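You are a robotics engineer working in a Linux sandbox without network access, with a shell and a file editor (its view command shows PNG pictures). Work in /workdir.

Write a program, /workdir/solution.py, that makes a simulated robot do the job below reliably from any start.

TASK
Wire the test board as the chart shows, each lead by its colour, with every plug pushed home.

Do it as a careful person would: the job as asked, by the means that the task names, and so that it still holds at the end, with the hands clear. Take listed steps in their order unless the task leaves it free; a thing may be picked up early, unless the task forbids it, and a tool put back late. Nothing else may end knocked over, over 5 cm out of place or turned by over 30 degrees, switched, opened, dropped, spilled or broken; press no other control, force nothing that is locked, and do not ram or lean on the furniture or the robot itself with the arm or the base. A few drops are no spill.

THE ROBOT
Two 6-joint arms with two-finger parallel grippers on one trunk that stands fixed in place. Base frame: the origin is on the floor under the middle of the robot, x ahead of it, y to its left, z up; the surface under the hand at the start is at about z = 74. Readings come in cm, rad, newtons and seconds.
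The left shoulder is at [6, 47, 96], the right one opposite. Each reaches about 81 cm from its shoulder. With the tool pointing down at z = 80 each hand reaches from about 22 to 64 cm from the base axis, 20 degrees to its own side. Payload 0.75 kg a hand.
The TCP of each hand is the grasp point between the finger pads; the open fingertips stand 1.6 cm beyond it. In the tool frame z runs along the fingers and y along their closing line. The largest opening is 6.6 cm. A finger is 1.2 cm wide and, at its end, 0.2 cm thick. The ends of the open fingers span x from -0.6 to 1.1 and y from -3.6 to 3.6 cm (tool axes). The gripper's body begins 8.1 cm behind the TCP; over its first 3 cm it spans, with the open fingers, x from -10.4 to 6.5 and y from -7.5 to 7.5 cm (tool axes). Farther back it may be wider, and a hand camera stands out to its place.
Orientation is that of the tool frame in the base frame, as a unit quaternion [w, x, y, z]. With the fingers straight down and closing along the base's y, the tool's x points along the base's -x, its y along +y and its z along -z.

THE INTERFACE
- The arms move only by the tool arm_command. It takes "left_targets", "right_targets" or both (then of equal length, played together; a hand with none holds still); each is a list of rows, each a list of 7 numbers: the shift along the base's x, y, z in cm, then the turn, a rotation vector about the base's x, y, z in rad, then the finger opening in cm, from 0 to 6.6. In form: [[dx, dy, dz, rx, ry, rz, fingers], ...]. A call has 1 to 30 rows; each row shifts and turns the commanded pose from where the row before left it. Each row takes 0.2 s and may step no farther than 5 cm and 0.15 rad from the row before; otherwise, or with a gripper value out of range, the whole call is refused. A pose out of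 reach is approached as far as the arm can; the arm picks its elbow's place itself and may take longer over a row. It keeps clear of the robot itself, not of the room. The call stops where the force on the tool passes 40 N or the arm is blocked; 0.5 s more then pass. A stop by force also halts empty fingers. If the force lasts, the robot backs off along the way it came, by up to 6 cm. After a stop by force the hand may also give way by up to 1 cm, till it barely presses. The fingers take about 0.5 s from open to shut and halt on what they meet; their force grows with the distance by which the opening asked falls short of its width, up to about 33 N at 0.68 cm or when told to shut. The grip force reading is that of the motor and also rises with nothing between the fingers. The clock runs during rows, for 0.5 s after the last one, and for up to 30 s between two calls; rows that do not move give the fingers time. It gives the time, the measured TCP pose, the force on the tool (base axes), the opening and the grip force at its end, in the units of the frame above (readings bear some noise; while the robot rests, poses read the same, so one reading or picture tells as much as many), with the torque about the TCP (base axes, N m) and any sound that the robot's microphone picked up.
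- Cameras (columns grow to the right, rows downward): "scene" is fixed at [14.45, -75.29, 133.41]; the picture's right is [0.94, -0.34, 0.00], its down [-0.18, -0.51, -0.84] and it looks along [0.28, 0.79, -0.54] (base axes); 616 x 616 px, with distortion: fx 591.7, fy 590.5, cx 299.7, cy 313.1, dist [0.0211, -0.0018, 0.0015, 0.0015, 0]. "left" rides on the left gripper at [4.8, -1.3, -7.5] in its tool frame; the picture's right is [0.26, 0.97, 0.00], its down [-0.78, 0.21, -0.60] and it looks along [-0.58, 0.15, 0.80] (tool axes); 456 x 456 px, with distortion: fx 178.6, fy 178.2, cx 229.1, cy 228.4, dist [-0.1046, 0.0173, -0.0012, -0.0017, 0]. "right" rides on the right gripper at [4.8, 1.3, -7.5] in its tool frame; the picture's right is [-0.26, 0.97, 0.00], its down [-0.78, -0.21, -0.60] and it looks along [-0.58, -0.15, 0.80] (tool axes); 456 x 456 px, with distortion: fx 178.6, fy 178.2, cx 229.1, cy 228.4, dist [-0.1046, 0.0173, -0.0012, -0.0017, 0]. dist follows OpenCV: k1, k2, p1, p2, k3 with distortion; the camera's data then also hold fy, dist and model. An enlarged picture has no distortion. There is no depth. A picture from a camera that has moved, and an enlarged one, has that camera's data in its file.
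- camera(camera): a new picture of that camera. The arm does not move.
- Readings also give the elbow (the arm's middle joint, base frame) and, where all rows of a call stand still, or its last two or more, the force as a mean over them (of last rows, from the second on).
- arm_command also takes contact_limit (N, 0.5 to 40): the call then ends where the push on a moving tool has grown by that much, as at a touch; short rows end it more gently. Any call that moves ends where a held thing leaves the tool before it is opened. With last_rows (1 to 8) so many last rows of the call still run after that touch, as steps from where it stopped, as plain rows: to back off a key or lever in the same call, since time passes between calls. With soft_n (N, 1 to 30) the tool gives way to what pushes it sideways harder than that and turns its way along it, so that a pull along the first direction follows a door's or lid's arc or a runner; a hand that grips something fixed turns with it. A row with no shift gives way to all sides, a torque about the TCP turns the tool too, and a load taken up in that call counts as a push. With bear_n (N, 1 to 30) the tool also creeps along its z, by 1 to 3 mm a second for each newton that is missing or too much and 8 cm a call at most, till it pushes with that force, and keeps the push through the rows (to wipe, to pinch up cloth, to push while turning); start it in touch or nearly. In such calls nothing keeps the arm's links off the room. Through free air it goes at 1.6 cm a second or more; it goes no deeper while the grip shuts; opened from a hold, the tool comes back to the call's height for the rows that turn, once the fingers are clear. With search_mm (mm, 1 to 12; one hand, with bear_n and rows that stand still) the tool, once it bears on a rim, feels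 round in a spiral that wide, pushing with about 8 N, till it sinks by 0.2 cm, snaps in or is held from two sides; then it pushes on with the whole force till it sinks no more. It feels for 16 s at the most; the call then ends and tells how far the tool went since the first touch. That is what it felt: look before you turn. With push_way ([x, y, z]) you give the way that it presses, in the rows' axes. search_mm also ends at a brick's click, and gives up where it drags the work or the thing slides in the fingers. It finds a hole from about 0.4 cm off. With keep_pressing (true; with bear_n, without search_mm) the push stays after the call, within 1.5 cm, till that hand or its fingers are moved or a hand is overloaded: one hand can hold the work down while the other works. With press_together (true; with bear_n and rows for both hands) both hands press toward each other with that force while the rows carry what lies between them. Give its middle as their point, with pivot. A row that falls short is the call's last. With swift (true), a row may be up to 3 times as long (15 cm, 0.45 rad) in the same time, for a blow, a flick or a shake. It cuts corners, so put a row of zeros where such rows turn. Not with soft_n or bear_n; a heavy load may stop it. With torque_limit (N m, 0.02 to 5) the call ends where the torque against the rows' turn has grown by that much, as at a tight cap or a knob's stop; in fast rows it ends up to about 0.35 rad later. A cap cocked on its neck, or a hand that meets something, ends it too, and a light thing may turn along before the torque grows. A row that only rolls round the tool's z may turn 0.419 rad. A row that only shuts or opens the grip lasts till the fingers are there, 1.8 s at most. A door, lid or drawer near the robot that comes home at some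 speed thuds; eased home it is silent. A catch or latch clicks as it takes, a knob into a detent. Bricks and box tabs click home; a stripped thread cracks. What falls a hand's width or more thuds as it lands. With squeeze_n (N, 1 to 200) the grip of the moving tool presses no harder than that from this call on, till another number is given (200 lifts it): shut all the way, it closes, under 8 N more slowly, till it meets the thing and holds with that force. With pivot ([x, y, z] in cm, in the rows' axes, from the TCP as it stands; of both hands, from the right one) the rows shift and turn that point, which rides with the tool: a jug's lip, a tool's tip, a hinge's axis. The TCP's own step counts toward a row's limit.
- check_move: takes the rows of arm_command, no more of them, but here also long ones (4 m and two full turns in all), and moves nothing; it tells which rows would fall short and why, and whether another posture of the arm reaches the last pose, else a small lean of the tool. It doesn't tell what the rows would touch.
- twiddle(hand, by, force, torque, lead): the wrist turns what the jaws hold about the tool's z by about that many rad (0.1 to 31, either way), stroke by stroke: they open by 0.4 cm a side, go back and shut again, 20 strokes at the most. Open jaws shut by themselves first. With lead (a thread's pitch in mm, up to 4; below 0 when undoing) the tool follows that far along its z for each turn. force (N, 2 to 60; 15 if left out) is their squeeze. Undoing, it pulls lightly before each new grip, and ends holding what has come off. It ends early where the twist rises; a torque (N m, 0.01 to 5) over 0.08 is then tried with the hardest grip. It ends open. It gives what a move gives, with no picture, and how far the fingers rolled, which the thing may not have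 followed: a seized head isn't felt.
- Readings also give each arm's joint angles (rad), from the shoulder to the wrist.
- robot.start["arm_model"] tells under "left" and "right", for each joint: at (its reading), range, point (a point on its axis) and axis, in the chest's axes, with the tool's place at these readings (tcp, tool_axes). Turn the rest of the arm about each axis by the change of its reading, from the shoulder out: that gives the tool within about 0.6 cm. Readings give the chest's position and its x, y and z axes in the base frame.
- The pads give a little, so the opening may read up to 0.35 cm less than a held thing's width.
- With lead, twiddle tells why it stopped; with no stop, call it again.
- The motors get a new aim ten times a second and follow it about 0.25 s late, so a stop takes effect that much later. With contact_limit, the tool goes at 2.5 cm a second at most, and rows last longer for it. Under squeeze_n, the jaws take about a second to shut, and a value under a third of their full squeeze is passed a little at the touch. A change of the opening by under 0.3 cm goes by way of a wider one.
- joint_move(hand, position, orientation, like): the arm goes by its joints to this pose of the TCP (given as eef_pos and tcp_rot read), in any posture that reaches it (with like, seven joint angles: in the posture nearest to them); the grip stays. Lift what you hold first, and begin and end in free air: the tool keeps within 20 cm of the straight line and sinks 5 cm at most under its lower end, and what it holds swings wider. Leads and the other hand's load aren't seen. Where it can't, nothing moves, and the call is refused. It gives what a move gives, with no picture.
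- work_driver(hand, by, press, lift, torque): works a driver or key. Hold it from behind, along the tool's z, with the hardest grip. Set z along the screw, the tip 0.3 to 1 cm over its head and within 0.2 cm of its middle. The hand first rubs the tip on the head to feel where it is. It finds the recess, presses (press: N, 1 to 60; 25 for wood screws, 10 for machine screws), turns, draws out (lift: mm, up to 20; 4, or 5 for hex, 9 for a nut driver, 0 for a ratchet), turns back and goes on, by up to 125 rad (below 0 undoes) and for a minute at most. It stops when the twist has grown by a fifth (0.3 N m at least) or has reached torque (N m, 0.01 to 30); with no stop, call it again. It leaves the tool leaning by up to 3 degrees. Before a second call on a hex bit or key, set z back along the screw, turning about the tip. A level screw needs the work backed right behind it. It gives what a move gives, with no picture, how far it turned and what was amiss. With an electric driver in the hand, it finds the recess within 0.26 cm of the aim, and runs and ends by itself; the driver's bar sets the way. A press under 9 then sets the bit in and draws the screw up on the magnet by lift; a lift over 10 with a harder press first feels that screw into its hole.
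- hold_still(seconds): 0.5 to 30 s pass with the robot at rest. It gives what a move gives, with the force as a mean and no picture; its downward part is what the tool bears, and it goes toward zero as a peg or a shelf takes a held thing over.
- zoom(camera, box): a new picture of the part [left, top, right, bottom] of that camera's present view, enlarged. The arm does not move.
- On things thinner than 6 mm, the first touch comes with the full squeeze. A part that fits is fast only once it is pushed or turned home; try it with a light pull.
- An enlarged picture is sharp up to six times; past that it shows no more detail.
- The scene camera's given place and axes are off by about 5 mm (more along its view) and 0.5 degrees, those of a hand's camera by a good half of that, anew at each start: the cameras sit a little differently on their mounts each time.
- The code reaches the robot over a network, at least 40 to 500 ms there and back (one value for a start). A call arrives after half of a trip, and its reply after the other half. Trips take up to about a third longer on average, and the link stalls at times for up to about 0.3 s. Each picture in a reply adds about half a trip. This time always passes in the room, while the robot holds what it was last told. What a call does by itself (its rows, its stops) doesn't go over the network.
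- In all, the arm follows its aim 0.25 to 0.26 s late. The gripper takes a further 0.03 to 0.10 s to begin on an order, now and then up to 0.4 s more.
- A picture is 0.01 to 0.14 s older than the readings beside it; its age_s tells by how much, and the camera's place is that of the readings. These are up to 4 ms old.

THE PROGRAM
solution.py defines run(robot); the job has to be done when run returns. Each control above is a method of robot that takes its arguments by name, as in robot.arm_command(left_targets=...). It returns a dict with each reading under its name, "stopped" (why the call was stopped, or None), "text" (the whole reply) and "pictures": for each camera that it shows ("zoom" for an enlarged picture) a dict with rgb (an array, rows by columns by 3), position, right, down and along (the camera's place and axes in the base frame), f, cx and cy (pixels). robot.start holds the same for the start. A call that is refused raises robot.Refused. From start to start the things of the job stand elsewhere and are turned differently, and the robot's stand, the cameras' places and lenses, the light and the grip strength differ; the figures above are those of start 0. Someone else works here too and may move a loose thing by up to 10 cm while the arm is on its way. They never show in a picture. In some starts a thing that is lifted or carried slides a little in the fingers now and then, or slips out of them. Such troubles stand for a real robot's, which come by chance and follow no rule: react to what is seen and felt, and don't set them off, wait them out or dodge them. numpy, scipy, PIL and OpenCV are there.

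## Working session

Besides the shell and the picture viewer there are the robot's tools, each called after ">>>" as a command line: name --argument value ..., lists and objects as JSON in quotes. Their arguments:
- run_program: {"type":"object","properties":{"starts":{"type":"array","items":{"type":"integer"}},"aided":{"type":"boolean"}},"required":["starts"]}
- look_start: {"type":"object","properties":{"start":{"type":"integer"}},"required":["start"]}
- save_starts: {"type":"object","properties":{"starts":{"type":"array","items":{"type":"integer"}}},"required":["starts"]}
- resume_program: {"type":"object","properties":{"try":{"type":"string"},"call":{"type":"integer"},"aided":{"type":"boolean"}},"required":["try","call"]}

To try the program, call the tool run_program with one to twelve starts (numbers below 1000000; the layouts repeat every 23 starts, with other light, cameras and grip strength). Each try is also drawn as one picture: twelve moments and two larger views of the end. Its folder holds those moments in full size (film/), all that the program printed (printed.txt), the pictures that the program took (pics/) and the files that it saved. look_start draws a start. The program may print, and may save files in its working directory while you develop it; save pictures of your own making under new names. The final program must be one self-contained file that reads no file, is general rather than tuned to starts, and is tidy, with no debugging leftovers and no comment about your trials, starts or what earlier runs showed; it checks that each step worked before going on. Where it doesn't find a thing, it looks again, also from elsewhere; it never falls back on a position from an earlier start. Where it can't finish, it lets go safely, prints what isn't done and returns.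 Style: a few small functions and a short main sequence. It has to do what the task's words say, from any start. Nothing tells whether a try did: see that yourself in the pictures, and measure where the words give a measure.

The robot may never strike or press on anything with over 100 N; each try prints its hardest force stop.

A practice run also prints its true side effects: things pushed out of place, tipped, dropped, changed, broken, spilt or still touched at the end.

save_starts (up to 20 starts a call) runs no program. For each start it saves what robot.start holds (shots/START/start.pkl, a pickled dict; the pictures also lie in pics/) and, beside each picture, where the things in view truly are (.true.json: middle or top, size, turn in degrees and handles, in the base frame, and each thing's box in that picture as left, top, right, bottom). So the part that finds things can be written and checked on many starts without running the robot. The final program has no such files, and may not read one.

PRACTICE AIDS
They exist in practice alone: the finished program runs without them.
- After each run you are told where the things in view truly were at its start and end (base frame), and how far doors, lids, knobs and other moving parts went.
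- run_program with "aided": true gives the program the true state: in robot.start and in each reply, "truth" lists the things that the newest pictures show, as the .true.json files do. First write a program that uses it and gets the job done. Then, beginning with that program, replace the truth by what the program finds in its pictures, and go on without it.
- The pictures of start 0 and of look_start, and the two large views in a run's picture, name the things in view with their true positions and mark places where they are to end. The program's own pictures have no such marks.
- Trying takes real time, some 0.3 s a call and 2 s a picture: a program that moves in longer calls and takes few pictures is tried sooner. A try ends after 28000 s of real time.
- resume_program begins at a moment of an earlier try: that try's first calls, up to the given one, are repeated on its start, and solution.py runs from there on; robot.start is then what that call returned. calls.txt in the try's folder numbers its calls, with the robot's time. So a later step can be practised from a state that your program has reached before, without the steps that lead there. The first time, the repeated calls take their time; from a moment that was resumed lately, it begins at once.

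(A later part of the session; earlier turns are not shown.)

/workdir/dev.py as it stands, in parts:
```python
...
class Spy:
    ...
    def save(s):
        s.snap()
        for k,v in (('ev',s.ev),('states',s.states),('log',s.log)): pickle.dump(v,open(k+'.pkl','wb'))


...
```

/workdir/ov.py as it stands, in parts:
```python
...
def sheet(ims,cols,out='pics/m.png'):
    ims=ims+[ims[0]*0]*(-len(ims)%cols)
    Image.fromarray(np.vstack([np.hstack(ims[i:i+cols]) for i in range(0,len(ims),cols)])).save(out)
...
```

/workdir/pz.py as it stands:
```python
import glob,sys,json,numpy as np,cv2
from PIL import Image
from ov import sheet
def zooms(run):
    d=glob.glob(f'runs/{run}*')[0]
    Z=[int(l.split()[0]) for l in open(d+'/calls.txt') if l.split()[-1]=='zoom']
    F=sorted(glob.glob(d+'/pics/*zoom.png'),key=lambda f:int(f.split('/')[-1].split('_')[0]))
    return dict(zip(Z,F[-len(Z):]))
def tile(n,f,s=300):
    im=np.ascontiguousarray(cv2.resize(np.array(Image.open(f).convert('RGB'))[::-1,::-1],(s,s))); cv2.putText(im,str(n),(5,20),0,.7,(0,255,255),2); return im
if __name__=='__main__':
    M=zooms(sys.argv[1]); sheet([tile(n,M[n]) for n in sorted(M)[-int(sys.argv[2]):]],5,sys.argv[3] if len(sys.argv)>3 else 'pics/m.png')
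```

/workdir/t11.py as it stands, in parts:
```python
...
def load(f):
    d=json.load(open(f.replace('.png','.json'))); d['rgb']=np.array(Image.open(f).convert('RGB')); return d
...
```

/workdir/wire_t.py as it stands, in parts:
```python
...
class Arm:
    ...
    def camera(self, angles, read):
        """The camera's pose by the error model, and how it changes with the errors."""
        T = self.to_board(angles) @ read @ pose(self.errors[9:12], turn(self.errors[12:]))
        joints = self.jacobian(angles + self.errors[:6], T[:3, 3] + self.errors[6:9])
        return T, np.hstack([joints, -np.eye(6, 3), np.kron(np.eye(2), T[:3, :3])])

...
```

>>> run_program --starts '[345,346,350,353,354,357,359,360,362,363,365,367]'

```text
start 345: the program ran to its end; ended at 876 s after 529 calls; force stops 0; side effects: none; picture: runs/040_start345/film.png
truly, at the start (base frame, cm): green lead middle [31.2, -15.7, 74.3]; green plug middle [42.9, -9.6, 74.7], turned -82.0 degrees; green plug middle [44.2, -18.2, 74.7], turned -82.0 degrees; purple lead middle [34.6, 27.3, 74.3]; purple plug middle [47.6, 24.7, 74.7], turned -120.0 degrees; purple plug middle [43.2, 17.2, 74.7], turned -120.0 degrees; white lead middle [28.6, -29.4, 74.3]; white plug middle [41.6, -26.7, 74.7], turned -97.0 degrees; white plug middle [40.5, -35.2, 74.7], turned -97.0 degrees; orange lead middle [27.2, -3.4, 74.3]; orange plug middle [38.0, 4.1, 74.7], turned -74.0 degrees; orange plug middle [40.4, -4.1, 74.7], turned -74.0 degrees; wiring chart middle [73.0, -11.4, 90.3], turned -91.0 degrees
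truly, at the end (base frame, cm): green lead middle [39.7, 10.0, 76.2]; green plug middle [51.8, 15.5, 78.5], turned -90.0 degrees; green plug middle [51.9, 4.5, 78.6], turned -90.0 degrees; purple lead middle [41.4, 13.4, 77.0]; purple plug middle [51.8, 27.0, 78.6], turned -90.0 degrees; purple plug middle [51.8, -0.4, 78.5], turned -94.0 degrees; white lead middle [41.4, -19.5, 77.2]; white plug middle [51.9, -5.6, 78.5], turned -87.0 degrees; white plug middle [51.9, -33.0, 78.5], turned -89.0 degrees; orange lead middle [39.8, -15.8, 76.6]; orange plug middle [51.9, -21.5, 78.5], turned 90.0 degrees; orange plug middle [51.8, -10.6, 78.5], turned 91.0 degrees
All plugs are home.

start 346: the program ran to its end; ended at 897 s after 496 calls; force stops 0; side effects: none; picture: runs/040_start346/film.png
truly, at the start (base frame, cm): green lead middle [33.6, -11.5, 74.4]; green plug middle [46.4, -12.3, 74.7], turned -106.0 degrees; green plug middle [45.1, -16.2, 74.7], turned -98.0 degrees; purple lead middle [26.4, 21.9, 74.3]; purple plug middle [39.1, 25.5, 74.7], turned -93.0 degrees; purple plug middle [38.6, 16.9, 74.7], turned -93.0 degrees; white lead middle [36.6, -27.1, 74.3]; white plug middle [49.7, -27.9, 74.7], turned -113.0 degrees; white plug middle [46.4, -35.9, 74.7], turned -113.0 degrees; orange lead middle [28.4, -3.6, 74.4]; orange plug middle [39.6, 4.5, 74.7], turned -69.0 degrees; orange plug middle [40.3, -2.6, 74.7], turned -62.0 degrees; wiring chart middle [71.0, -1.9, 90.3], turned -88.0 degrees
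truly, at the end (base frame, cm): green lead middle [39.7, 10.1, 76.3]; green plug middle [51.9, 15.5, 78.5], turned -90.0 degrees; green plug middle [51.9, 4.6, 78.5], turned -92.0 degrees; purple lead middle [41.4, 13.3, 77.3]; purple plug middle [51.8, -0.3, 78.5], turned 86.0 degrees; purple plug middle [51.9, 27.0, 78.5], turned 90.0 degrees; white lead middle [41.4, -19.3, 77.1]; white plug middle [51.9, -5.5, 78.5], turned -89.0 degrees; white plug middle [51.8, -33.0, 78.5], turned -90.0 degrees; orange lead middle [39.9, -16.1, 76.3]; orange plug middle [51.8, -10.5, 78.6], turned -91.0 degrees; orange plug middle [51.9, -21.5, 78.5], turned -90.0 degrees
All plugs are home.

start 350: the program ran to its end; ended at 970 s after 527 calls; force stops 0; side effects: none; picture: runs/040_start350/film.png
truly, at the start (base frame, cm): green lead middle [31.6, -2.0, 74.3]; green plug middle [44.7, -3.8, 74.7], turned -117.0 degrees; green plug middle [40.8, -11.5, 74.7], turned -117.0 degrees; purple lead middle [30.7, 26.1, 74.3]; purple plug middle [43.9, 25.5, 74.7], turned -112.0 degrees; purple plug middle [40.7, 17.5, 74.7], turned -112.0 degrees; white lead middle [34.5, -36.0, 74.3]; white plug middle [42.4, -25.4, 74.7], turned -56.0 degrees; white plug middle [47.2, -32.5, 74.7], turned -56.0 degrees; orange lead middle [35.3, 13.4, 74.3]; orange plug middle [48.5, 12.8, 74.7], turned -111.0 degrees; orange plug middle [45.3, 4.8, 74.7], turned -111.0 degrees; wiring chart middle [75.2, -4.2, 90.3], turned -92.0 degrees
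truly, at the end (base frame, cm): green lead middle [39.7, 10.0, 76.3]; green plug middle [51.8, 15.5, 78.5], turned -91.0 degrees; green plug middle [51.9, 4.5, 78.5], turned -90.0 degrees; purple lead middle [41.4, 13.3, 77.0]; purple plug middle [51.8, 27.0, 78.5], turned -89.0 degrees; purple plug middle [51.7, -0.4, 78.6], turned -94.0 degrees; white lead middle [41.6, -19.4, 76.7]; white plug middle [51.9, -5.5, 78.5], turned -90.0 degrees; white plug middle [51.9, -33.0, 78.5], turned -90.0 degrees; orange lead middle [40.9, -18.7, 77.2]; orange plug middle [51.8, -21.5, 78.6], turned 90.0 degrees; orange plug middle [51.9, -10.5, 78.5], turned 90.0 degrees
the green cable is not seen where it lay
the left arm stopped: stopped in row 4 (left hand): the held thing left the tool; the commanded pose is now the measured one
All plugs are home.

start 353: the program ran to its end; ended at 862 s after 529 calls; force stops 0; side effects: none; picture: runs/040_start353/film.png
truly, at the start (base frame, cm): green lead middle [32.2, -14.8, 74.3]; green plug middle [43.4, -7.8, 74.7], turned -77.0 degrees; green plug middle [45.3, -16.2, 74.7], turned -77.0 degrees; purple lead middle [32.6, 21.3, 74.3]; purple plug middle [45.7, 22.8, 74.7], turned -102.0 degrees; purple plug middle [43.8, 14.4, 74.7], turned -103.0 degrees; white lead middle [33.7, -33.2, 74.3]; white plug middle [46.2, -28.7, 74.7], turned -89.0 degrees; orange lead middle [30.6, 5.1, 74.3]; orange plug middle [42.7, 10.5, 74.7], turned -85.0 degrees; orange plug middle [43.5, 2.0, 74.7], turned -85.0 degrees; wiring chart middle [71.8, 0.2, 90.3], turned -94.0 degrees
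truly, at the end (base frame, cm): green lead middle [39.7, 10.4, 76.1]; green plug middle [51.8, 15.5, 78.5], turned -90.0 degrees; green plug middle [51.9, 4.5, 78.5], turned -90.0 degrees; purple lead middle [41.5, 13.5, 76.9]; purple plug middle [51.9, 27.0, 78.5], turned -90.0 degrees; purple plug middle [51.8, -0.4, 78.5], turned -94.0 degrees; white lead middle [41.4, -19.3, 76.9]; white plug middle [51.9, -5.6, 78.5], turned -89.0 degrees; white plug middle [51.9, -33.0, 78.5], turned -90.0 degrees; orange lead middle [39.8, -16.6, 76.2]; orange plug middle [51.9, -10.5, 78.5], turned -90.0 degrees; orange plug middle [51.9, -21.6, 78.5], turned -89.0 degrees
All plugs are home.

start 354: the program ran to its end; ended at 1101 s after 536 calls; force stops 0; side effects: none; picture: runs/040_start354/film.png
truly, at the start (base frame, cm): green lead middle [27.3, -11.8, 74.3]; green plug middle [39.4, -6.5, 74.7], turned -85.0 degrees; green plug middle [40.1, -15.1, 74.7], turned -85.0 degrees; purple lead middle [30.6, 22.6, 74.3]; purple plug middle [42.1, 29.1, 74.7], turned -80.0 degrees; purple plug middle [43.7, 20.6, 74.7], turned -80.0 degrees; white lead middle [31.7, -30.2, 74.3]; white plug middle [42.6, -22.7, 74.7], turned -74.0 degrees; white plug middle [44.9, -31.0, 74.7], turned -74.0 degrees; orange lead middle [33.6, 2.0, 74.3]; orange plug middle [42.0, 12.2, 74.7], turned -58.0 degrees; orange plug middle [46.5, 4.9, 74.7], turned -58.0 degrees; wiring chart middle [73.6, 5.1, 90.3], turned -91.0 degrees
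truly, at the end (base frame, cm): green lead middle [39.8, 10.5, 76.2]; green plug middle [51.9, 15.5, 78.5], turned -90.0 degrees; green plug middle [51.9, 4.6, 78.5], turned -92.0 degrees; purple lead middle [41.4, 13.5, 76.9]; purple plug middle [51.9, 27.0, 78.5], turned -90.0 degrees; purple plug middle [51.8, -0.3, 78.5], turned -94.0 degrees; white lead middle [41.4, -19.2, 77.1]; white plug middle [51.8, -5.5, 78.4], turned -89.0 degrees; white plug middle [51.9, -33.0, 78.5], turned -90.0 degrees; orange lead middle [39.7, -15.9, 76.6]; orange plug middle [51.9, -21.5, 78.5], turned 90.0 degrees; orange plug middle [51.8, -10.5, 78.5], turned 90.0 degrees
All plugs are home.

start 357: the program ran to its end; ended at 951 s after 537 calls; force stops 0; side effects: none; picture: runs/040_start357/film.png
truly, at the start (base frame, cm): green lead middle [31.5, -17.2, 74.3]; green plug middle [41.3, -8.4, 74.7], turned -67.0 degrees; green plug middle [44.7, -16.3, 74.7], turned -67.0 degrees; purple lead middle [33.7, 12.8, 74.4]; purple plug middle [47.0, 13.8, 74.7], turned -105.0 degrees; purple plug middle [44.6, 5.6, 74.7], turned -101.0 degrees; white lead middle [32.0, -31.7, 74.3]; white plug middle [40.8, -21.8, 74.7], turned -60.0 degrees; white plug middle [45.0, -29.3, 74.7], turned -60.0 degrees; orange lead middle [34.9, 6.5, 74.3]; orange plug middle [47.7, 9.6, 74.7], turned -96.0 degrees; orange plug middle [46.9, 1.0, 74.7], turned -96.0 degrees; wiring chart middle [72.7, -12.4, 90.3], turned -85.0 degrees
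truly, at the end (base frame, cm): green lead middle [39.7, 10.1, 76.3]; green plug middle [51.9, 15.5, 78.5], turned -91.0 degrees; green plug middle [51.9, 4.6, 78.5], turned -92.0 degrees; purple lead middle [41.3, 13.6, 77.0]; purple plug middle [51.9, 27.0, 78.5], turned -90.0 degrees; purple plug middle [51.7, -0.3, 78.5], turned -94.0 degrees; white lead middle [41.5, -19.3, 76.9]; white plug middle [51.9, -5.5, 78.5], turned -90.0 degrees; white plug middle [51.9, -33.0, 78.5], turned -90.0 degrees; orange lead middle [39.7, -16.2, 76.2]; orange plug middle [51.9, -10.5, 78.5], turned -90.0 degrees; orange plug middle [51.9, -21.5, 78.5], turned -89.0 degrees
All plugs are home.

start 359: the program ran to its end; ended at 1016 s after 554 calls; force stops 0; side effects: none; picture: runs/040_start359/film.png
truly, at the start (base frame, cm): green lead middle [29.0, -1.4, 74.4]; green plug middle [40.5, 5.1, 74.7], turned -80.0 degrees; green plug middle [42.0, -3.4, 74.7], turned -80.0 degrees; purple lead middle [33.7, 32.2, 74.3]; purple plug middle [46.8, 30.8, 74.7], turned -115.0 degrees; purple plug middle [43.2, 23.0, 74.7], turned -115.0 degrees; white lead middle [35.8, -16.5, 74.3]; white plug middle [49.0, -16.9, 74.7], turned -111.0 degrees; white plug middle [46.0, -24.9, 74.7], turned -111.0 degrees; orange lead middle [36.0, 4.8, 74.3]; orange plug middle [47.1, 12.0, 74.7], turned -76.0 degrees; orange plug middle [49.2, 3.6, 74.7], turned -76.0 degrees; wiring chart middle [72.4, -13.2, 90.3], turned -95.0 degrees
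truly, at the end (base frame, cm): green lead middle [39.8, 10.8, 76.6]; green plug middle [51.9, 4.6, 78.5], turned 88.0 degrees; green plug middle [51.9, 15.5, 78.5], turned 90.0 degrees; purple lead middle [41.4, 13.3, 77.2]; purple plug middle [51.9, 27.0, 78.5], turned -91.0 degrees; purple plug middle [51.8, -0.4, 78.5], turned -93.0 degrees; white lead middle [45.3, -16.6, 78.0]; white plug middle [51.9, -5.5, 78.5], turned -90.0 degrees; white plug middle [51.8, -32.9, 78.5], turned -94.0 degrees; orange lead middle [39.7, -16.0, 76.1]; orange plug middle [51.9, -10.5, 78.5], turned -90.0 degrees
the green cable is not seen where it lay
All plugs are home.

start 360: the program ran to its end; ended at 1265 s after 732 calls; force stops 1, the hardest at 48 N; side effects: none; picture: runs/040_start360/film.png
truly, at the start (base frame, cm): green lead middle [29.9, -8.6, 74.3]; green plug middle [42.9, -5.8, 74.7], turned -97.0 degrees; green plug middle [41.8, -14.3, 74.7], turned -97.0 degrees; purple lead middle [33.3, 16.4, 74.3]; purple plug middle [41.1, 27.1, 74.7], turned -55.0 degrees; purple plug middle [46.0, 20.0, 74.7], turned -55.0 degrees; white lead middle [29.7, -33.2, 74.3]; white plug middle [36.9, -22.1, 74.7], turned -52.0 degrees; white plug middle [42.2, -28.9, 74.7], turned -52.0 degrees; orange lead middle [31.8, 3.6, 74.3]; orange plug middle [43.9, 8.8, 74.7], turned -86.0 degrees; orange plug middle [44.5, 0.2, 74.7], turned -86.0 degrees; wiring chart middle [71.6, 0.0, 90.3], turned -94.0 degrees
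truly, at the end (base frame, cm): green lead middle [39.7, 10.9, 76.6]; green plug middle [51.8, 15.5, 78.6], turned -91.0 degrees; green plug middle [51.9, 4.5, 78.5], turned -90.0 degrees; purple lead middle [43.6, 14.5, 77.6]; purple plug middle [51.8, -0.4, 78.5], turned -93.0 degrees; purple plug middle [51.9, 27.0, 78.5], turned -94.0 degrees; white lead middle [41.6, -19.3, 76.9]; white plug middle [51.9, -5.5, 78.5], turned -90.0 degrees; white plug middle [51.9, -33.0, 78.5], turned -90.0 degrees; orange lead middle [39.8, -16.3, 76.2]; orange plug middle [51.9, -10.5, 78.5], turned -90.0 degrees; orange plug middle [51.9, -21.5, 78.6], turned -90.0 degrees
the right arm stopped: stopped in row 10 (right hand): the held thing left the tool; the commanded pose is now the measured one
the left arm stopped: stopped in row 9 (left hand): the force on the tool passed its limit at 48 N (the readings are from after the stop); the commanded pose is now the measured one
All plugs are home.

start 362: the program ran to its end; ended at 754 s after 478 calls; force stops 1, the hardest at 44 N; side effects: none; picture: runs/040_start362/film.png
truly, at the start (base frame, cm): green lead middle [36.5, -9.8, 74.3]; green plug middle [48.9, -5.2, 74.7], turned -89.0 degrees; green plug middle [49.0, -13.8, 74.7], turned -89.0 degrees; purple lead middle [34.0, 16.6, 74.5]; purple plug middle [37.6, 28.4, 74.7], turned -46.0 degrees; purple plug middle [48.5, 21.4, 74.7], turned -62.0 degrees; white lead middle [32.7, -37.5, 74.3]; white plug middle [41.3, -27.5, 74.7], turned -60.0 degrees; white plug middle [45.6, -35.0, 74.7], turned -60.0 degrees; orange lead middle [34.8, 14.6, 74.4]; orange plug middle [48.2, 11.6, 74.7], turned -116.0 degrees; orange plug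 middle [42.9, 4.9, 74.7], turned -121.0 degrees; wiring chart middle [74.3, -14.8, 90.3], turned -91.0 degrees
truly, at the end (base frame, cm): green lead middle [39.7, 10.2, 76.3]; green plug middle [51.8, 15.5, 78.5], turned -91.0 degrees; green plug middle [51.9, 4.6, 78.5], turned -93.0 degrees; purple lead middle [41.3, 13.5, 77.0]; purple plug middle [51.8, 27.0, 78.5], turned -90.0 degrees; purple plug middle [51.8, -0.3, 78.5], turned -94.0 degrees; white lead middle [41.4, -19.4, 76.9]; white plug middle [51.8, -5.6, 78.5], turned -87.0 degrees; white plug middle [51.9, -33.0, 78.5], turned -90.0 degrees; orange lead middle [39.7, -16.1, 76.3]; orange plug middle [51.9, -10.6, 78.5], turned -88.0 degrees; orange plug middle [51.8, -21.5, 78.5], turned -90.0 degrees
the fingers did not close on the orange cable alone
the right arm stopped: stopped in row 4 (right hand): the force on the tool passed its limit at 44 N (the readings are from after the stop); the commanded pose is now the measured one
All plugs are home.

start 363: the program ran to its end; ended at 738 s after 482 calls; force stops 0; side effects: none; picture: runs/040_start363/film.png
truly, at the start (base frame, cm): green lead middle [34.4, -6.5, 74.4]; green plug middle [47.6, -4.9, 74.7], turned -100.0 degrees; green plug middle [45.7, -13.3, 74.7], turned -104.0 degrees; purple lead middle [35.2, 22.6, 74.3]; purple plug middle [45.7, 30.5, 74.7], turned -72.0 degrees; purple plug middle [48.4, 22.3, 74.7], turned -72.0 degrees; white lead middle [29.1, -32.3, 74.3]; white plug middle [40.4, -25.4, 74.7], turned -78.0 degrees; white plug middle [42.2, -33.8, 74.7], turned -78.0 degrees; orange lead middle [31.1, 1.7, 74.4]; orange plug middle [42.6, 8.4, 74.7], turned -78.0 degrees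; orange plug middle [44.0, 0.0, 74.8], turned -77.0 degrees; wiring chart middle [74.2, 5.5, 90.3], turned -97.0 degrees
truly, at the end (base frame, cm): green lead middle [39.7, 9.9, 76.3]; green plug middle [51.9, 15.5, 78.6], turned -90.0 degrees; green plug middle [51.9, 4.5, 78.5], turned -91.0 degrees; purple lead middle [41.4, 13.5, 77.0]; purple plug middle [51.9, 27.0, 78.5], turned -90.0 degrees; purple plug middle [51.8, -0.3, 78.5], turned -94.0 degrees; white lead middle [41.5, -19.3, 76.9]; white plug middle [51.9, -5.5, 78.5], turned -90.0 degrees; white plug middle [51.9, -33.0, 78.5], turned -89.0 degrees; orange lead middle [39.8, -15.7, 76.2]; orange plug middle [51.9, -10.6, 78.5], turned -89.0 degrees; orange plug middle [51.9, -21.5, 78.5], turned -90.0 degrees
All plugs are home.

start 365: the program ran to its end; ended at 1100 s after 618 calls; force stops 0; side effects: none; picture: runs/040_start365/film.png
truly, at the start (base frame, cm): green lead middle [33.2, -6.9, 74.3]; green plug middle [46.4, -7.5, 74.7], turned -112.0 degrees; green plug middle [43.1, -15.5, 74.7], turned -112.0 degrees; purple lead middle [31.2, 14.2, 74.4]; purple plug middle [42.3, 21.8, 74.7], turned -73.0 degrees; purple plug middle [43.7, 14.9, 74.7], turned -67.0 degrees; white lead middle [30.5, -19.9, 74.3]; white plug middle [43.4, -22.6, 74.7], turned -121.0 degrees; white plug middle [39.0, -30.0, 74.7], turned -121.0 degrees; orange lead middle [33.4, 4.9, 74.5]; orange plug middle [45.6, 9.0, 74.7], turned -93.0 degrees; orange plug middle [46.2, 0.5, 74.7], turned -88.0 degrees
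truly, at the end (base frame, cm): green lead middle [39.7, 10.2, 76.1]; green plug middle [51.9, 15.5, 78.5], turned -90.0 degrees; green plug middle [51.8, 4.5, 78.5], turned -90.0 degrees; purple lead middle [41.5, 13.6, 76.9]; purple plug middle [51.9, 27.0, 78.5], turned -90.0 degrees; purple plug middle [51.8, -0.4, 78.5], turned -93.0 degrees; white lead middle [41.5, -19.3, 77.2]; white plug middle [51.8, -33.0, 78.5], turned 90.0 degrees; white plug middle [51.8, -5.5, 78.5], turned 90.0 degrees; orange lead middle [39.8, -15.5, 76.3]; orange plug middle [51.9, -10.5, 78.5], turned -90.0 degrees; orange plug middle [51.9, -21.5, 78.5], turned -90.0 degrees
the purple cable is not seen where it lay
All plugs are home.

start 367: the program ran to its end; ended at 969 s after 511 calls; force stops 0; side effects: none; picture: runs/040_start367/film.png
truly, at the start (base frame, cm): green lead middle [35.1, -11.1, 74.3]; green plug middle [48.3, -10.3, 74.7], turned -106.0 degrees; green plug middle [46.0, -18.6, 74.7], turned -106.0 degrees; purple lead middle [29.1, 25.8, 74.3]; purple plug middle [41.7, 29.8, 74.7], turned -91.0 degrees; purple plug middle [41.5, 21.2, 74.7], turned -91.0 degrees; white lead middle [26.2, -32.6, 74.3]; white plug middle [35.2, -22.9, 74.7], turned -62.0 degrees; white plug middle [39.3, -30.4, 74.7], turned -62.0 degrees; orange lead middle [33.6, 9.5, 74.3]; orange plug middle [46.5, 6.7, 74.7], turned -121.0 degrees; orange plug middle [42.0, -0.6, 74.7], turned -121.0 degrees; wiring chart middle [73.7, 6.4, 90.3], turned -91.0 degrees
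truly, at the end (base frame, cm): green lead middle [39.7, 10.2, 76.2]; green plug middle [51.9, 15.5, 78.5], turned -90.0 degrees; green plug middle [51.9, 4.5, 78.5], turned -90.0 degrees; purple lead middle [41.4, 13.5, 77.0]; purple plug middle [51.9, 27.0, 78.5], turned -90.0 degrees; purple plug middle [51.8, -0.3, 78.5], turned -94.0 degrees; white lead middle [44.7, -18.7, 77.7]; white plug middle [51.9, -33.0, 78.5], turned 89.0 degrees; white plug middle [51.8, -5.5, 78.5], turned 91.0 degrees; orange lead middle [40.2, -13.9, 76.1]; orange plug middle [51.9, -10.5, 78.5], turned -90.0 degrees; orange plug middle [51.9, -21.5, 78.5], turned -90.0 degrees
All plugs are home.
```

```bash
cd /workdir && python pz.py 040_start359 10 pics/m.png; grep -v -E "s (zoom|arm_command|check_move|hold_still)$" runs/040_start360/calls.txt | cut -c1-220 | head; grep -v -E "s (zoom|arm_command|check_move|hold_still)$" runs/040_start362/calls.txt | cut -c1-220 | head; ls runs/040_start362/film | head -20
```

```text
00_0s.png
01_24s.png
02_64s.png
03_92s.png
04_122s.png
05_181s.png
06_226s.png
07_328s.png
08_408s.png
09_506s.png
10_695s.png
11_754s.png
```

View /workdir/pics/m.png

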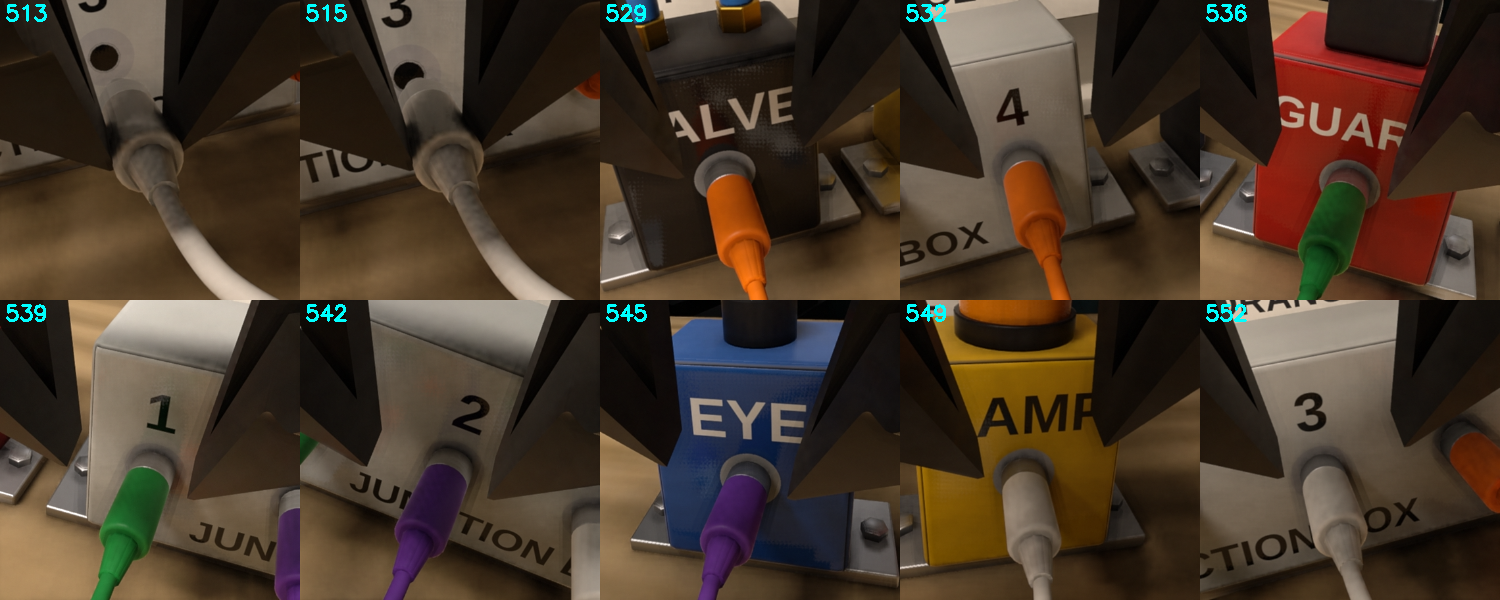

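View /workdir/runs/040_start362/film.png

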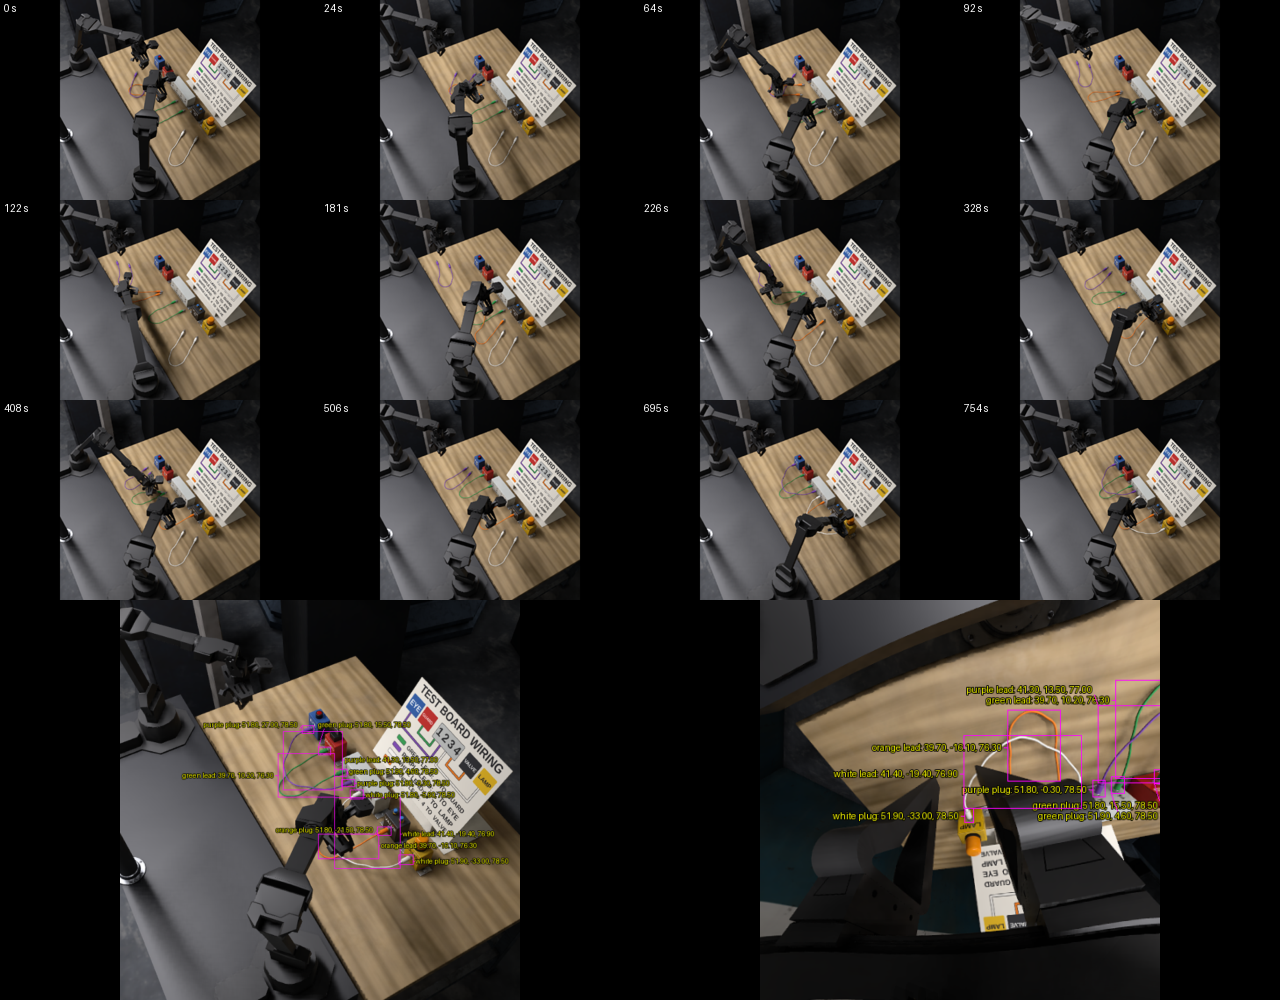

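```bash
cd /workdir && cat > t44.py <<'EOF'
from pz import *
run=sys.argv[1]; M=zooms(run); d=glob.glob(f'runs/{run}')[0]
C=[(int(l.split()[0]),float(l.split()[1]),l.split()[3]) for l in open(d+'/calls.txt') if l.split()[0].isdigit()]
s=''; last=0
for n,t,k in C:
    if k=='zoom':
        j=json.load(open(M[n].replace('.png','.json'))); z=j['position'][2]
        s+=('\n%d@%d S'%(n,t) if z>105 and last<=105 else 'S' if z>105 else ' z%d '%n); last=z
    else:
        s+={'arm_command':'.','check_move':'c','hold_still':'h'}[k]
print(s)
EOF
python t44.py 040_start362; python t44.py 040_start360
```

```text
.. z3 . z5 . z7 . z9 . z11 . z13 . z15 . z17 .. z20 . z22 . z24 . z26 . z28 . z30 . z32 . z34 .
36@43 S..Sc. z42 ............h....
60@92 S..Scccc. z69 ..........
80@127 S..S.ccc. z89 ..........h......
107@181 S..Sc. z113 ............h....
131@231 S..S.c. z138 ..........h....
154@279 S..S. z159 . z161 . z163 .... z168 ... z172 . z174 . z176 ..............
191@333 S..S.. z197 . z199 . z201 .... z206 ... z210 . z212 . z214 .............
228@390 S..S. z233 . z235 . z237 .... z242 ... z246 . z248 . z250 ..............
265@444 S..S.. z271 . z273 . z275 .... z280 ... z284 . z286 . z288 ..............
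303@498 S..S.. z309 . z311 . z313 .... z318 ... z322 . z324 . z326 ..............
341@549 S..S.. z347 . z349 . z351 .... z356 ... z360 . z362 . z364 .............
378@603 S..S. z383 . z385 . z387 .... z392 ... z396 . z398 . z400 .............
414@655 S..S.. z420 . z422 . z424 .... z429 ... z433 . z435 . z437 ............... z453 .. z456 ... z460 .. z463 .. z466 .. z469 ... z473 .. z476 ..
.. z3 . z5 . z7 . z9 . z11 . z13 . z15 . z17 .. z20 . z22 . z24 . z26 . z28 . z30 . z32 . z34 .
36@45 S..S.cccc. z46 .............
60@92 S..S.ccccccccccc. z77 ..........h....
93@146 S..S.c. z100 .........h....
115@196 S..S.c. z122 .........h....
137@247 S..Sc.. z144 ...........h....
161@302 S..S. z166 . z168 . z170 .... z175 ... z179 . z181 . z183 ...............
199@359 S..S.. z205 . z207 . z209 .... z214 ... z218 . z220 . z222 ..............
237@418 S..S. z242 . z244 . z246 .... z251 ... z255 . z257 . z259 .............
273@474 S..S.. z279 . z281 . z283 .... z288 ... z292 . z294 . z296 ..............
311@530 S..S.c. z318 .............
332@575 S..S.c. z339 .........h....
354@621 S..S.. z360 . z362 . z364 .... z369 ... z373 . z375 . z377 ............
390@680 S..S.c. z397 ...........h..... z415 ..
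418@739 S..S.c. z425 .........h..... z441 ..
444@795 S..S.. z450 . z452 . z454 .... z459 ... z463 . z465 . z467 ..............
482@853 S..Sc.. z489 .........h....
504@899 S..S.. z510 . z512 . z514 .... z519 ... z523 . z525 . z527 ........... z539 . z541 . z543 ...............
559@974 S..S.c. z566 ..........h..... z583 ..
586@1028 S..S.. z592 . z594 . z596 .... z601 ... z605 . z607 . z609 ............. z623 .. z626 ... z630 .. z633 .. z636 .. z639 ... z643 .. z646 ..
649@1132 S..S. z654 . z656 . z658 .... z663 ... z667 . z669 . z671 ............... z687 .. z690 ... z694 . z696 ................. z714 .. z717 .. z720 .. z723 ... z727 .. z730 ..
```

```bash
cd /workdir && sed -n 66,81p runs/040_start362/calls.txt | tr '\n' ';'; echo; sed -n 316,333p runs/040_start360/calls.txt | tr '\n' ';'; python -c "
from pz import *
A=zooms('040_start362'); B=zooms('040_start360')
sheet([tile(n,A[n],400) for n in (60,63,69,83)]+[tile(n,B[n],400) for n in (311,318,332,335)],4)
"
```

```text
66 103.3 s check_move;67 103.5 s check_move;68 109.2 s arm_command;69 109.3 s zoom;70 111.8 s arm_command;71 112.7 s arm_command;72 113.9 s arm_command;73 115.5 s arm_command;74 116.3 s arm_command;75 118.5 s arm_command;76 121.1 s arm_command;77 121.9 s arm_command;78 122.7 s arm_command;79 126.8 s arm_command;80 127.0 s zoom;81 128.7 s arm_command;
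316 538.7 s check_move;317 543.6 s arm_command;318 543.8 s zoom;319 546.1 s arm_command;320 547.6 s arm_command;321 548.8 s arm_command;322 549.9 s arm_command;323 550.7 s arm_command;324 553.0 s arm_command;325 554.4 s arm_command;326 557.1 s arm_command;327 559.2 s arm_command;328 570.7 s arm_command;329 572.1 s arm_command;330 573.4 s arm_command;331 575.6 s arm_command;332 575.7 s zoom;333 577.9 s arm_command;
```

View /workdir/pics/m.png

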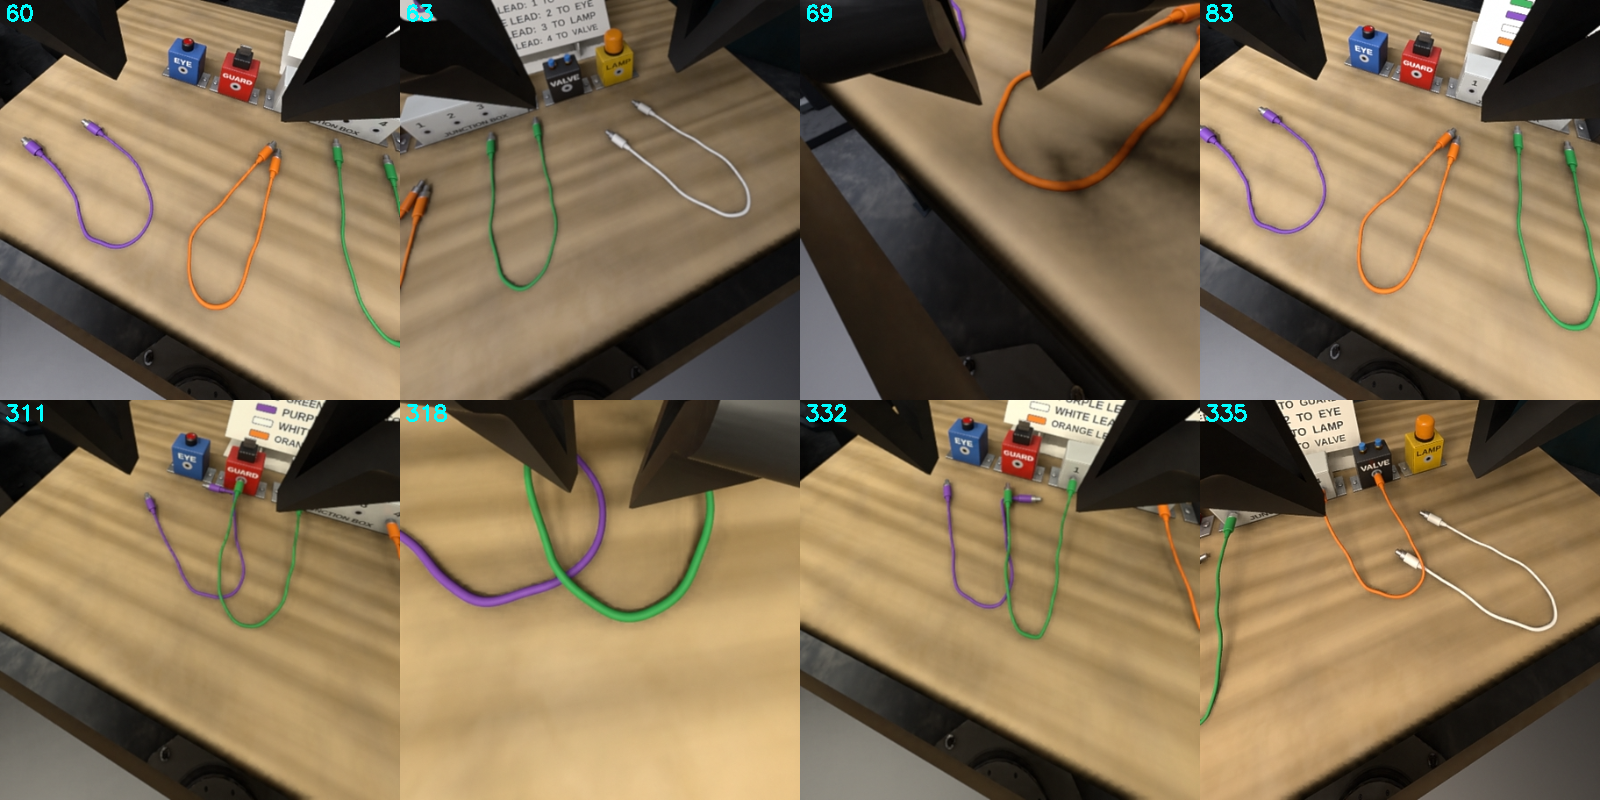

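```bash
cd /workdir && cat > solution.py <<'EOF'
def run(robot):
    print(robot.start['text'][:900])
    robot.camera(camera='scene')
EOF
```

```text
(no output)
```

>>> resume_program --try "040_start362" --call 75

```text
start 362: the program ran to its end; ended at 119 s after 1 calls; force stops 0; side effects: none; picture: runs/041_start362/film.png
truly, at the start (base frame, cm): green lead middle [36.5, -9.8, 74.3]; green plug middle [48.9, -5.2, 74.7], turned -89.0 degrees; green plug middle [49.0, -13.8, 74.7], turned -89.0 degrees; purple lead middle [34.0, 16.6, 74.5]; purple plug middle [37.6, 28.4, 74.7], turned -46.0 degrees; purple plug middle [48.5, 21.4, 74.7], turned -62.0 degrees; white lead middle [32.7, -37.5, 74.3]; white plug middle [41.3, -27.5, 74.7], turned -60.0 degrees; white plug middle [45.6, -35.0, 74.7], turned -60.0 degrees; orange lead middle [34.8, 14.6, 74.4]; orange plug middle [48.2, 11.6, 74.7], turned -116.0 degrees; orange plug middle [42.9, 4.9, 74.7], turned -121.0 degrees; wiring chart middle [74.3, -14.8, 90.3], turned -91.0 degrees
truly, at the end (base frame, cm): green lead middle [36.5, -9.8, 74.3]; green plug middle [48.9, -5.2, 74.7], turned -89.0 degrees; green plug middle [49.0, -13.8, 74.7], turned -89.0 degrees; purple lead middle [29.7, 29.8, 74.3]; purple plug middle [30.7, 44.8, 74.7], turned -11.0 degrees; purple plug middle [37.2, 37.8, 74.7], turned -11.0 degrees; white lead middle [32.7, -37.5, 74.3]; white plug middle [41.3, -27.5, 74.7], turned -60.0 degrees; white plug middle [45.6, -35.0, 74.7], turned -60.0 degrees; orange lead middle [31.9, 10.1, 74.3]; orange plug middle [44.4, 7.1, 74.7], turned -118.0 degrees; orange plug middle [42.9, 5.3, 74.7], turned -97.0 degrees
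t: 118.5
left_eef_pos: [28.06, 29.81, 100.52]
left_tcp_rot: [-0.002, 0.001, 1.0, -0.003]
left_wrist_force: [2.7, -2.9, 0.3]
left_mean force: [2.3, -2.22, -0.07]
left_moment: [0.08, 0.01, 0.04]
left_finger_gap: 6.59
left_gripper_force: 0.1
left_joint angles: [0.658, -0.243, 0.0, 2.016, 0.007, 1.368, 0.654]
left_elbow: [5.04, 48.03, 126.68]
right_eef_pos: [25.61, 11.29, 76.98]
right_tcp_rot: [0.091, -0.442, 0.891, 0.051]
right_wrist_force: [-1.4, -9.3, 20.4]
right_mean force: [-2.86, -12.06, 20.34]
right_moment: [0.88, 1.28, 0.81]
right_finger_gap: 0.0
right_gripper_force: 20.5
right_joint angles: [1.265, 1.052, 0.0, 0.831, -0.068, 1.061, 0.372]
right_elbow: [14.83, -19.21, 105.5]
right joints allow a turn about the tool's z of: [1.745, 0.0]
chest position: [-0.01, 0.0, 95.99]
chest axes: [[1.0, 0.0, 0.0], [0.0, 1.0, 0.0], [0.0, 0.0, 1.0]]
```

>>> resume_program --try "040_start362" --call 76

```text
start 362: the program ran to its end; ended at 121 s after 1 calls; force stops 0; side effects: none; picture: runs/042_start362/film.png
truly, at the start (base frame, cm): green lead middle [36.5, -9.8, 74.3]; green plug middle [48.9, -5.2, 74.7], turned -89.0 degrees; green plug middle [49.0, -13.8, 74.7], turned -89.0 degrees; purple lead middle [34.0, 16.6, 74.5]; purple plug middle [37.6, 28.4, 74.7], turned -46.0 degrees; purple plug middle [48.5, 21.4, 74.7], turned -62.0 degrees; white lead middle [32.7, -37.5, 74.3]; white plug middle [41.3, -27.5, 74.7], turned -60.0 degrees; white plug middle [45.6, -35.0, 74.7], turned -60.0 degrees; orange lead middle [34.8, 14.6, 74.4]; orange plug middle [48.2, 11.6, 74.7], turned -116.0 degrees; orange plug middle [42.9, 4.9, 74.7], turned -121.0 degrees; wiring chart middle [74.3, -14.8, 90.3], turned -91.0 degrees
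truly, at the end (base frame, cm): green lead middle [36.5, -9.8, 74.3]; green plug middle [48.9, -5.2, 74.7], turned -89.0 degrees; green plug middle [49.0, -13.8, 74.7], turned -89.0 degrees; purple lead middle [29.7, 29.8, 74.3]; purple plug middle [30.7, 44.8, 74.7], turned -11.0 degrees; purple plug middle [37.2, 37.8, 74.7], turned -11.0 degrees; white lead middle [32.7, -37.5, 74.3]; white plug middle [41.3, -27.5, 74.7], turned -60.0 degrees; white plug middle [45.6, -35.0, 74.7], turned -60.0 degrees; orange lead middle [31.9, 10.1, 74.3]; orange plug middle [44.4, 7.1, 74.7], turned -118.0 degrees; orange plug middle [42.9, 5.3, 74.7], turned -97.0 degrees
t: 121.1
left_eef_pos: [28.06, 29.82, 100.54]
left_tcp_rot: [-0.002, 0.001, 1.0, -0.003]
left_wrist_force: [2.6, -2.8, 0.3]
left_mean force: [2.17, -2.08, -0.11]
left_moment: [0.08, 0.01, 0.04]
left_finger_gap: 6.59
left_gripper_force: 0.1
left_joint angles: [0.658, -0.243, 0.0, 2.016, 0.007, 1.368, 0.654]
left_elbow: [5.04, 48.03, 126.68]
right_eef_pos: [25.6, 11.3, 76.98]
right_tcp_rot: [0.089, -0.441, 0.891, 0.051]
right_wrist_force: [-0.9, -7.0, 19.4]
right_mean force: [-2.15, -9.71, 20.42]
right_moment: [0.72, 1.21, 0.66]
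right_finger_gap: 2.79
right_gripper_force: 0.2
right_joint angles: [1.265, 1.052, 0.0, 0.827, -0.066, 1.063, 0.372]
right_elbow: [14.83, -19.21, 105.5]
right joints allow a turn about the tool's z of: [1.745, 0.0]
chest position: [-0.01, 0.0, 95.99]
chest axes: [[1.0, 0.0, 0.0], [0.0, 1.0, 0.0], [0.0, 0.0, 1.0]]
```

>>> resume_program --try "040_start362" --call 73

```text
start 362: the program ran to its end; ended at 116 s after 1 calls; force stops 0; side effects: none; picture: runs/043_start362/film.png
truly, at the start (base frame, cm): green lead middle [36.5, -9.8, 74.3]; green plug middle [48.9, -5.2, 74.7], turned -89.0 degrees; green plug middle [49.0, -13.8, 74.7], turned -89.0 degrees; purple lead middle [34.0, 16.6, 74.5]; purple plug middle [37.6, 28.4, 74.7], turned -46.0 degrees; purple plug middle [48.5, 21.4, 74.7], turned -62.0 degrees; white lead middle [32.7, -37.5, 74.3]; white plug middle [41.3, -27.5, 74.7], turned -60.0 degrees; white plug middle [45.6, -35.0, 74.7], turned -60.0 degrees; orange lead middle [34.8, 14.6, 74.4]; orange plug middle [48.2, 11.6, 74.7], turned -116.0 degrees; orange plug middle [42.9, 4.9, 74.7], turned -121.0 degrees; wiring chart middle [74.3, -14.8, 90.3], turned -91.0 degrees
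truly, at the end (base frame, cm): green lead middle [36.5, -9.8, 74.3]; green plug middle [48.9, -5.2, 74.7], turned -89.0 degrees; green plug middle [49.0, -13.8, 74.7], turned -89.0 degrees; purple lead middle [29.7, 29.8, 74.3]; purple plug middle [30.7, 44.8, 74.7], turned -11.0 degrees; purple plug middle [37.2, 37.8, 74.7], turned -11.0 degrees; white lead middle [32.7, -37.5, 74.3]; white plug middle [41.3, -27.5, 74.7], turned -60.0 degrees; white plug middle [45.6, -35.0, 74.7], turned -60.0 degrees; orange lead middle [31.9, 10.1, 74.3]; orange plug middle [44.4, 7.1, 74.7], turned -118.0 degrees; orange plug middle [42.9, 5.3, 74.7], turned -97.0 degrees
t: 115.5
left_eef_pos: [28.06, 29.81, 100.51]
left_tcp_rot: [-0.002, 0.001, 1.0, -0.003]
left_wrist_force: [2.9, -3.1, 0.4]
left_moment: [0.05, 0.01, 0.05]
left_finger_gap: 6.59
left_gripper_force: 0.1
left_joint angles: [0.658, -0.241, 0.0, 2.016, 0.007, 1.368, 0.654]
left_elbow: [4.79, 48.14, 126.38]
right_eef_pos: [25.61, 11.3, 76.99]
right_tcp_rot: [0.092, -0.44, 0.892, 0.053]
right_wrist_force: [-5.3, -20.3, 20.1]
right_moment: [0.97, 1.06, 0.54]
right_finger_gap: 2.42
right_gripper_force: 0.0
right_joint angles: [1.265, 1.047, 0.0, 0.84, -0.068, 1.052, 0.377]
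right_elbow: [14.8, -19.25, 105.93]
right joints allow a turn about the tool's z of: [1.745, 0.0]
chest position: [-0.01, 0.0, 95.99]
chest axes: [[1.0, 0.0, 0.0], [0.0, 1.0, 0.0], [0.0, 0.0, 1.0]]
```

```bash
cd /workdir && cp solution_v11.py solution.py && ls runs/043_start362/pics runs/043_start362/film | tr '\n' ' '; python - <<'EOF'
from PIL import Image
import glob
f=sorted(glob.glob('/workdir/runs/043_start362/pics/*scene.png'))[-1]
a=Image.open(f).convert('RGB').resize((900,900)); a.save('/workdir/pics/m.png')
EOF
```

```text
runs/043_start362/film: 00_0s.png 01_13s.png 02_18s.png 03_30s.png 04_43s.png 05_59s.png 06_64s.png 07_78s.png 08_92s.png 09_109s.png 10_116s.png 11_116s.png  runs/043_start362/pics: 092_scene.json 092_scene.png 
```

View /workdir/pics/m.png

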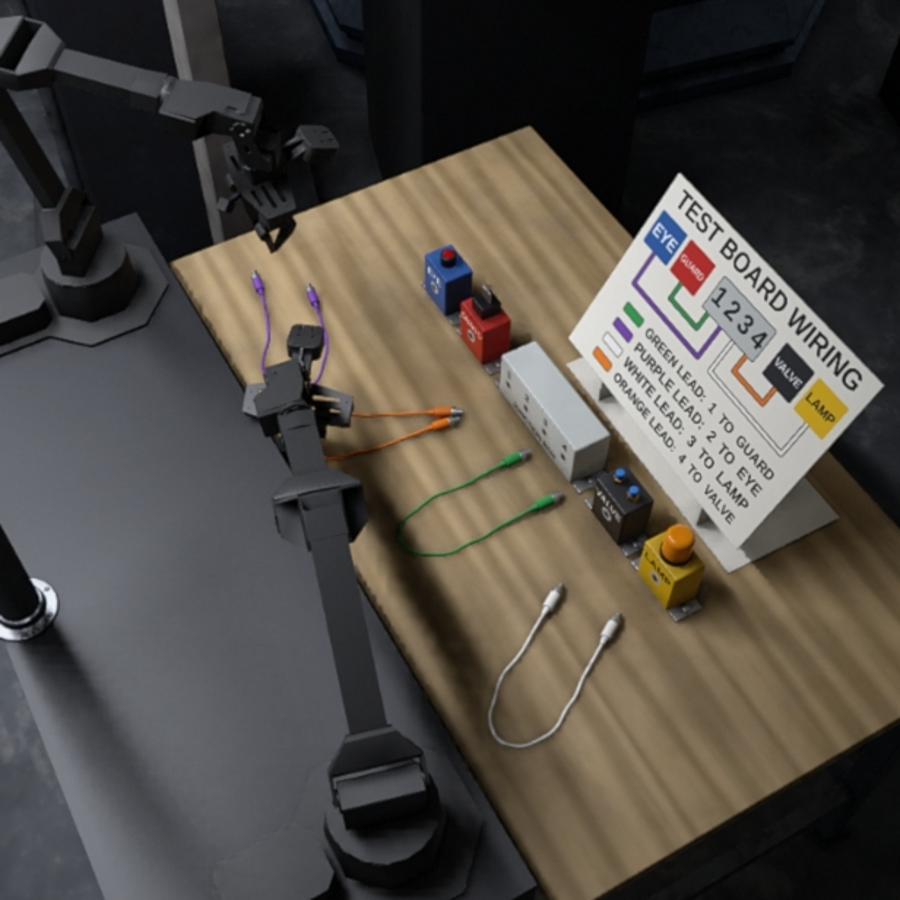

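```bash
cd /workdir && sed -n 84,108p runs/040_start362/calls.txt | tr '\n' ';'; cat > peek.py <<'EOF'
def run(robot):
    print('\n'.join(l for l in robot.start['text'].split('\n') if not l.startswith('chest'))[:1000])
    robot.camera(camera='scene')
EOF
cp peek.py solution.py
```

```text
84 141.1 s arm_command;85 141.2 s check_move;86 141.3 s check_move;87 141.4 s check_move;88 146.8 s arm_command;89 146.9 s zoom;90 148.3 s arm_command;91 149.5 s arm_command;92 150.7 s arm_command;93 151.9 s arm_command;94 152.7 s arm_command;95 153.5 s arm_command;96 155.7 s arm_command;97 156.9 s arm_command;98 160.0 s arm_command;99 163.1 s arm_command;100 165.8 s hold_still;101 169.8 s arm_command;102 171.4 s arm_command;103 174.0 s arm_command;104 175.5 s arm_command;105 176.9 s arm_command;106 181.2 s arm_command;107 181.3 s zoom;108 182.7 s arm_command;
```

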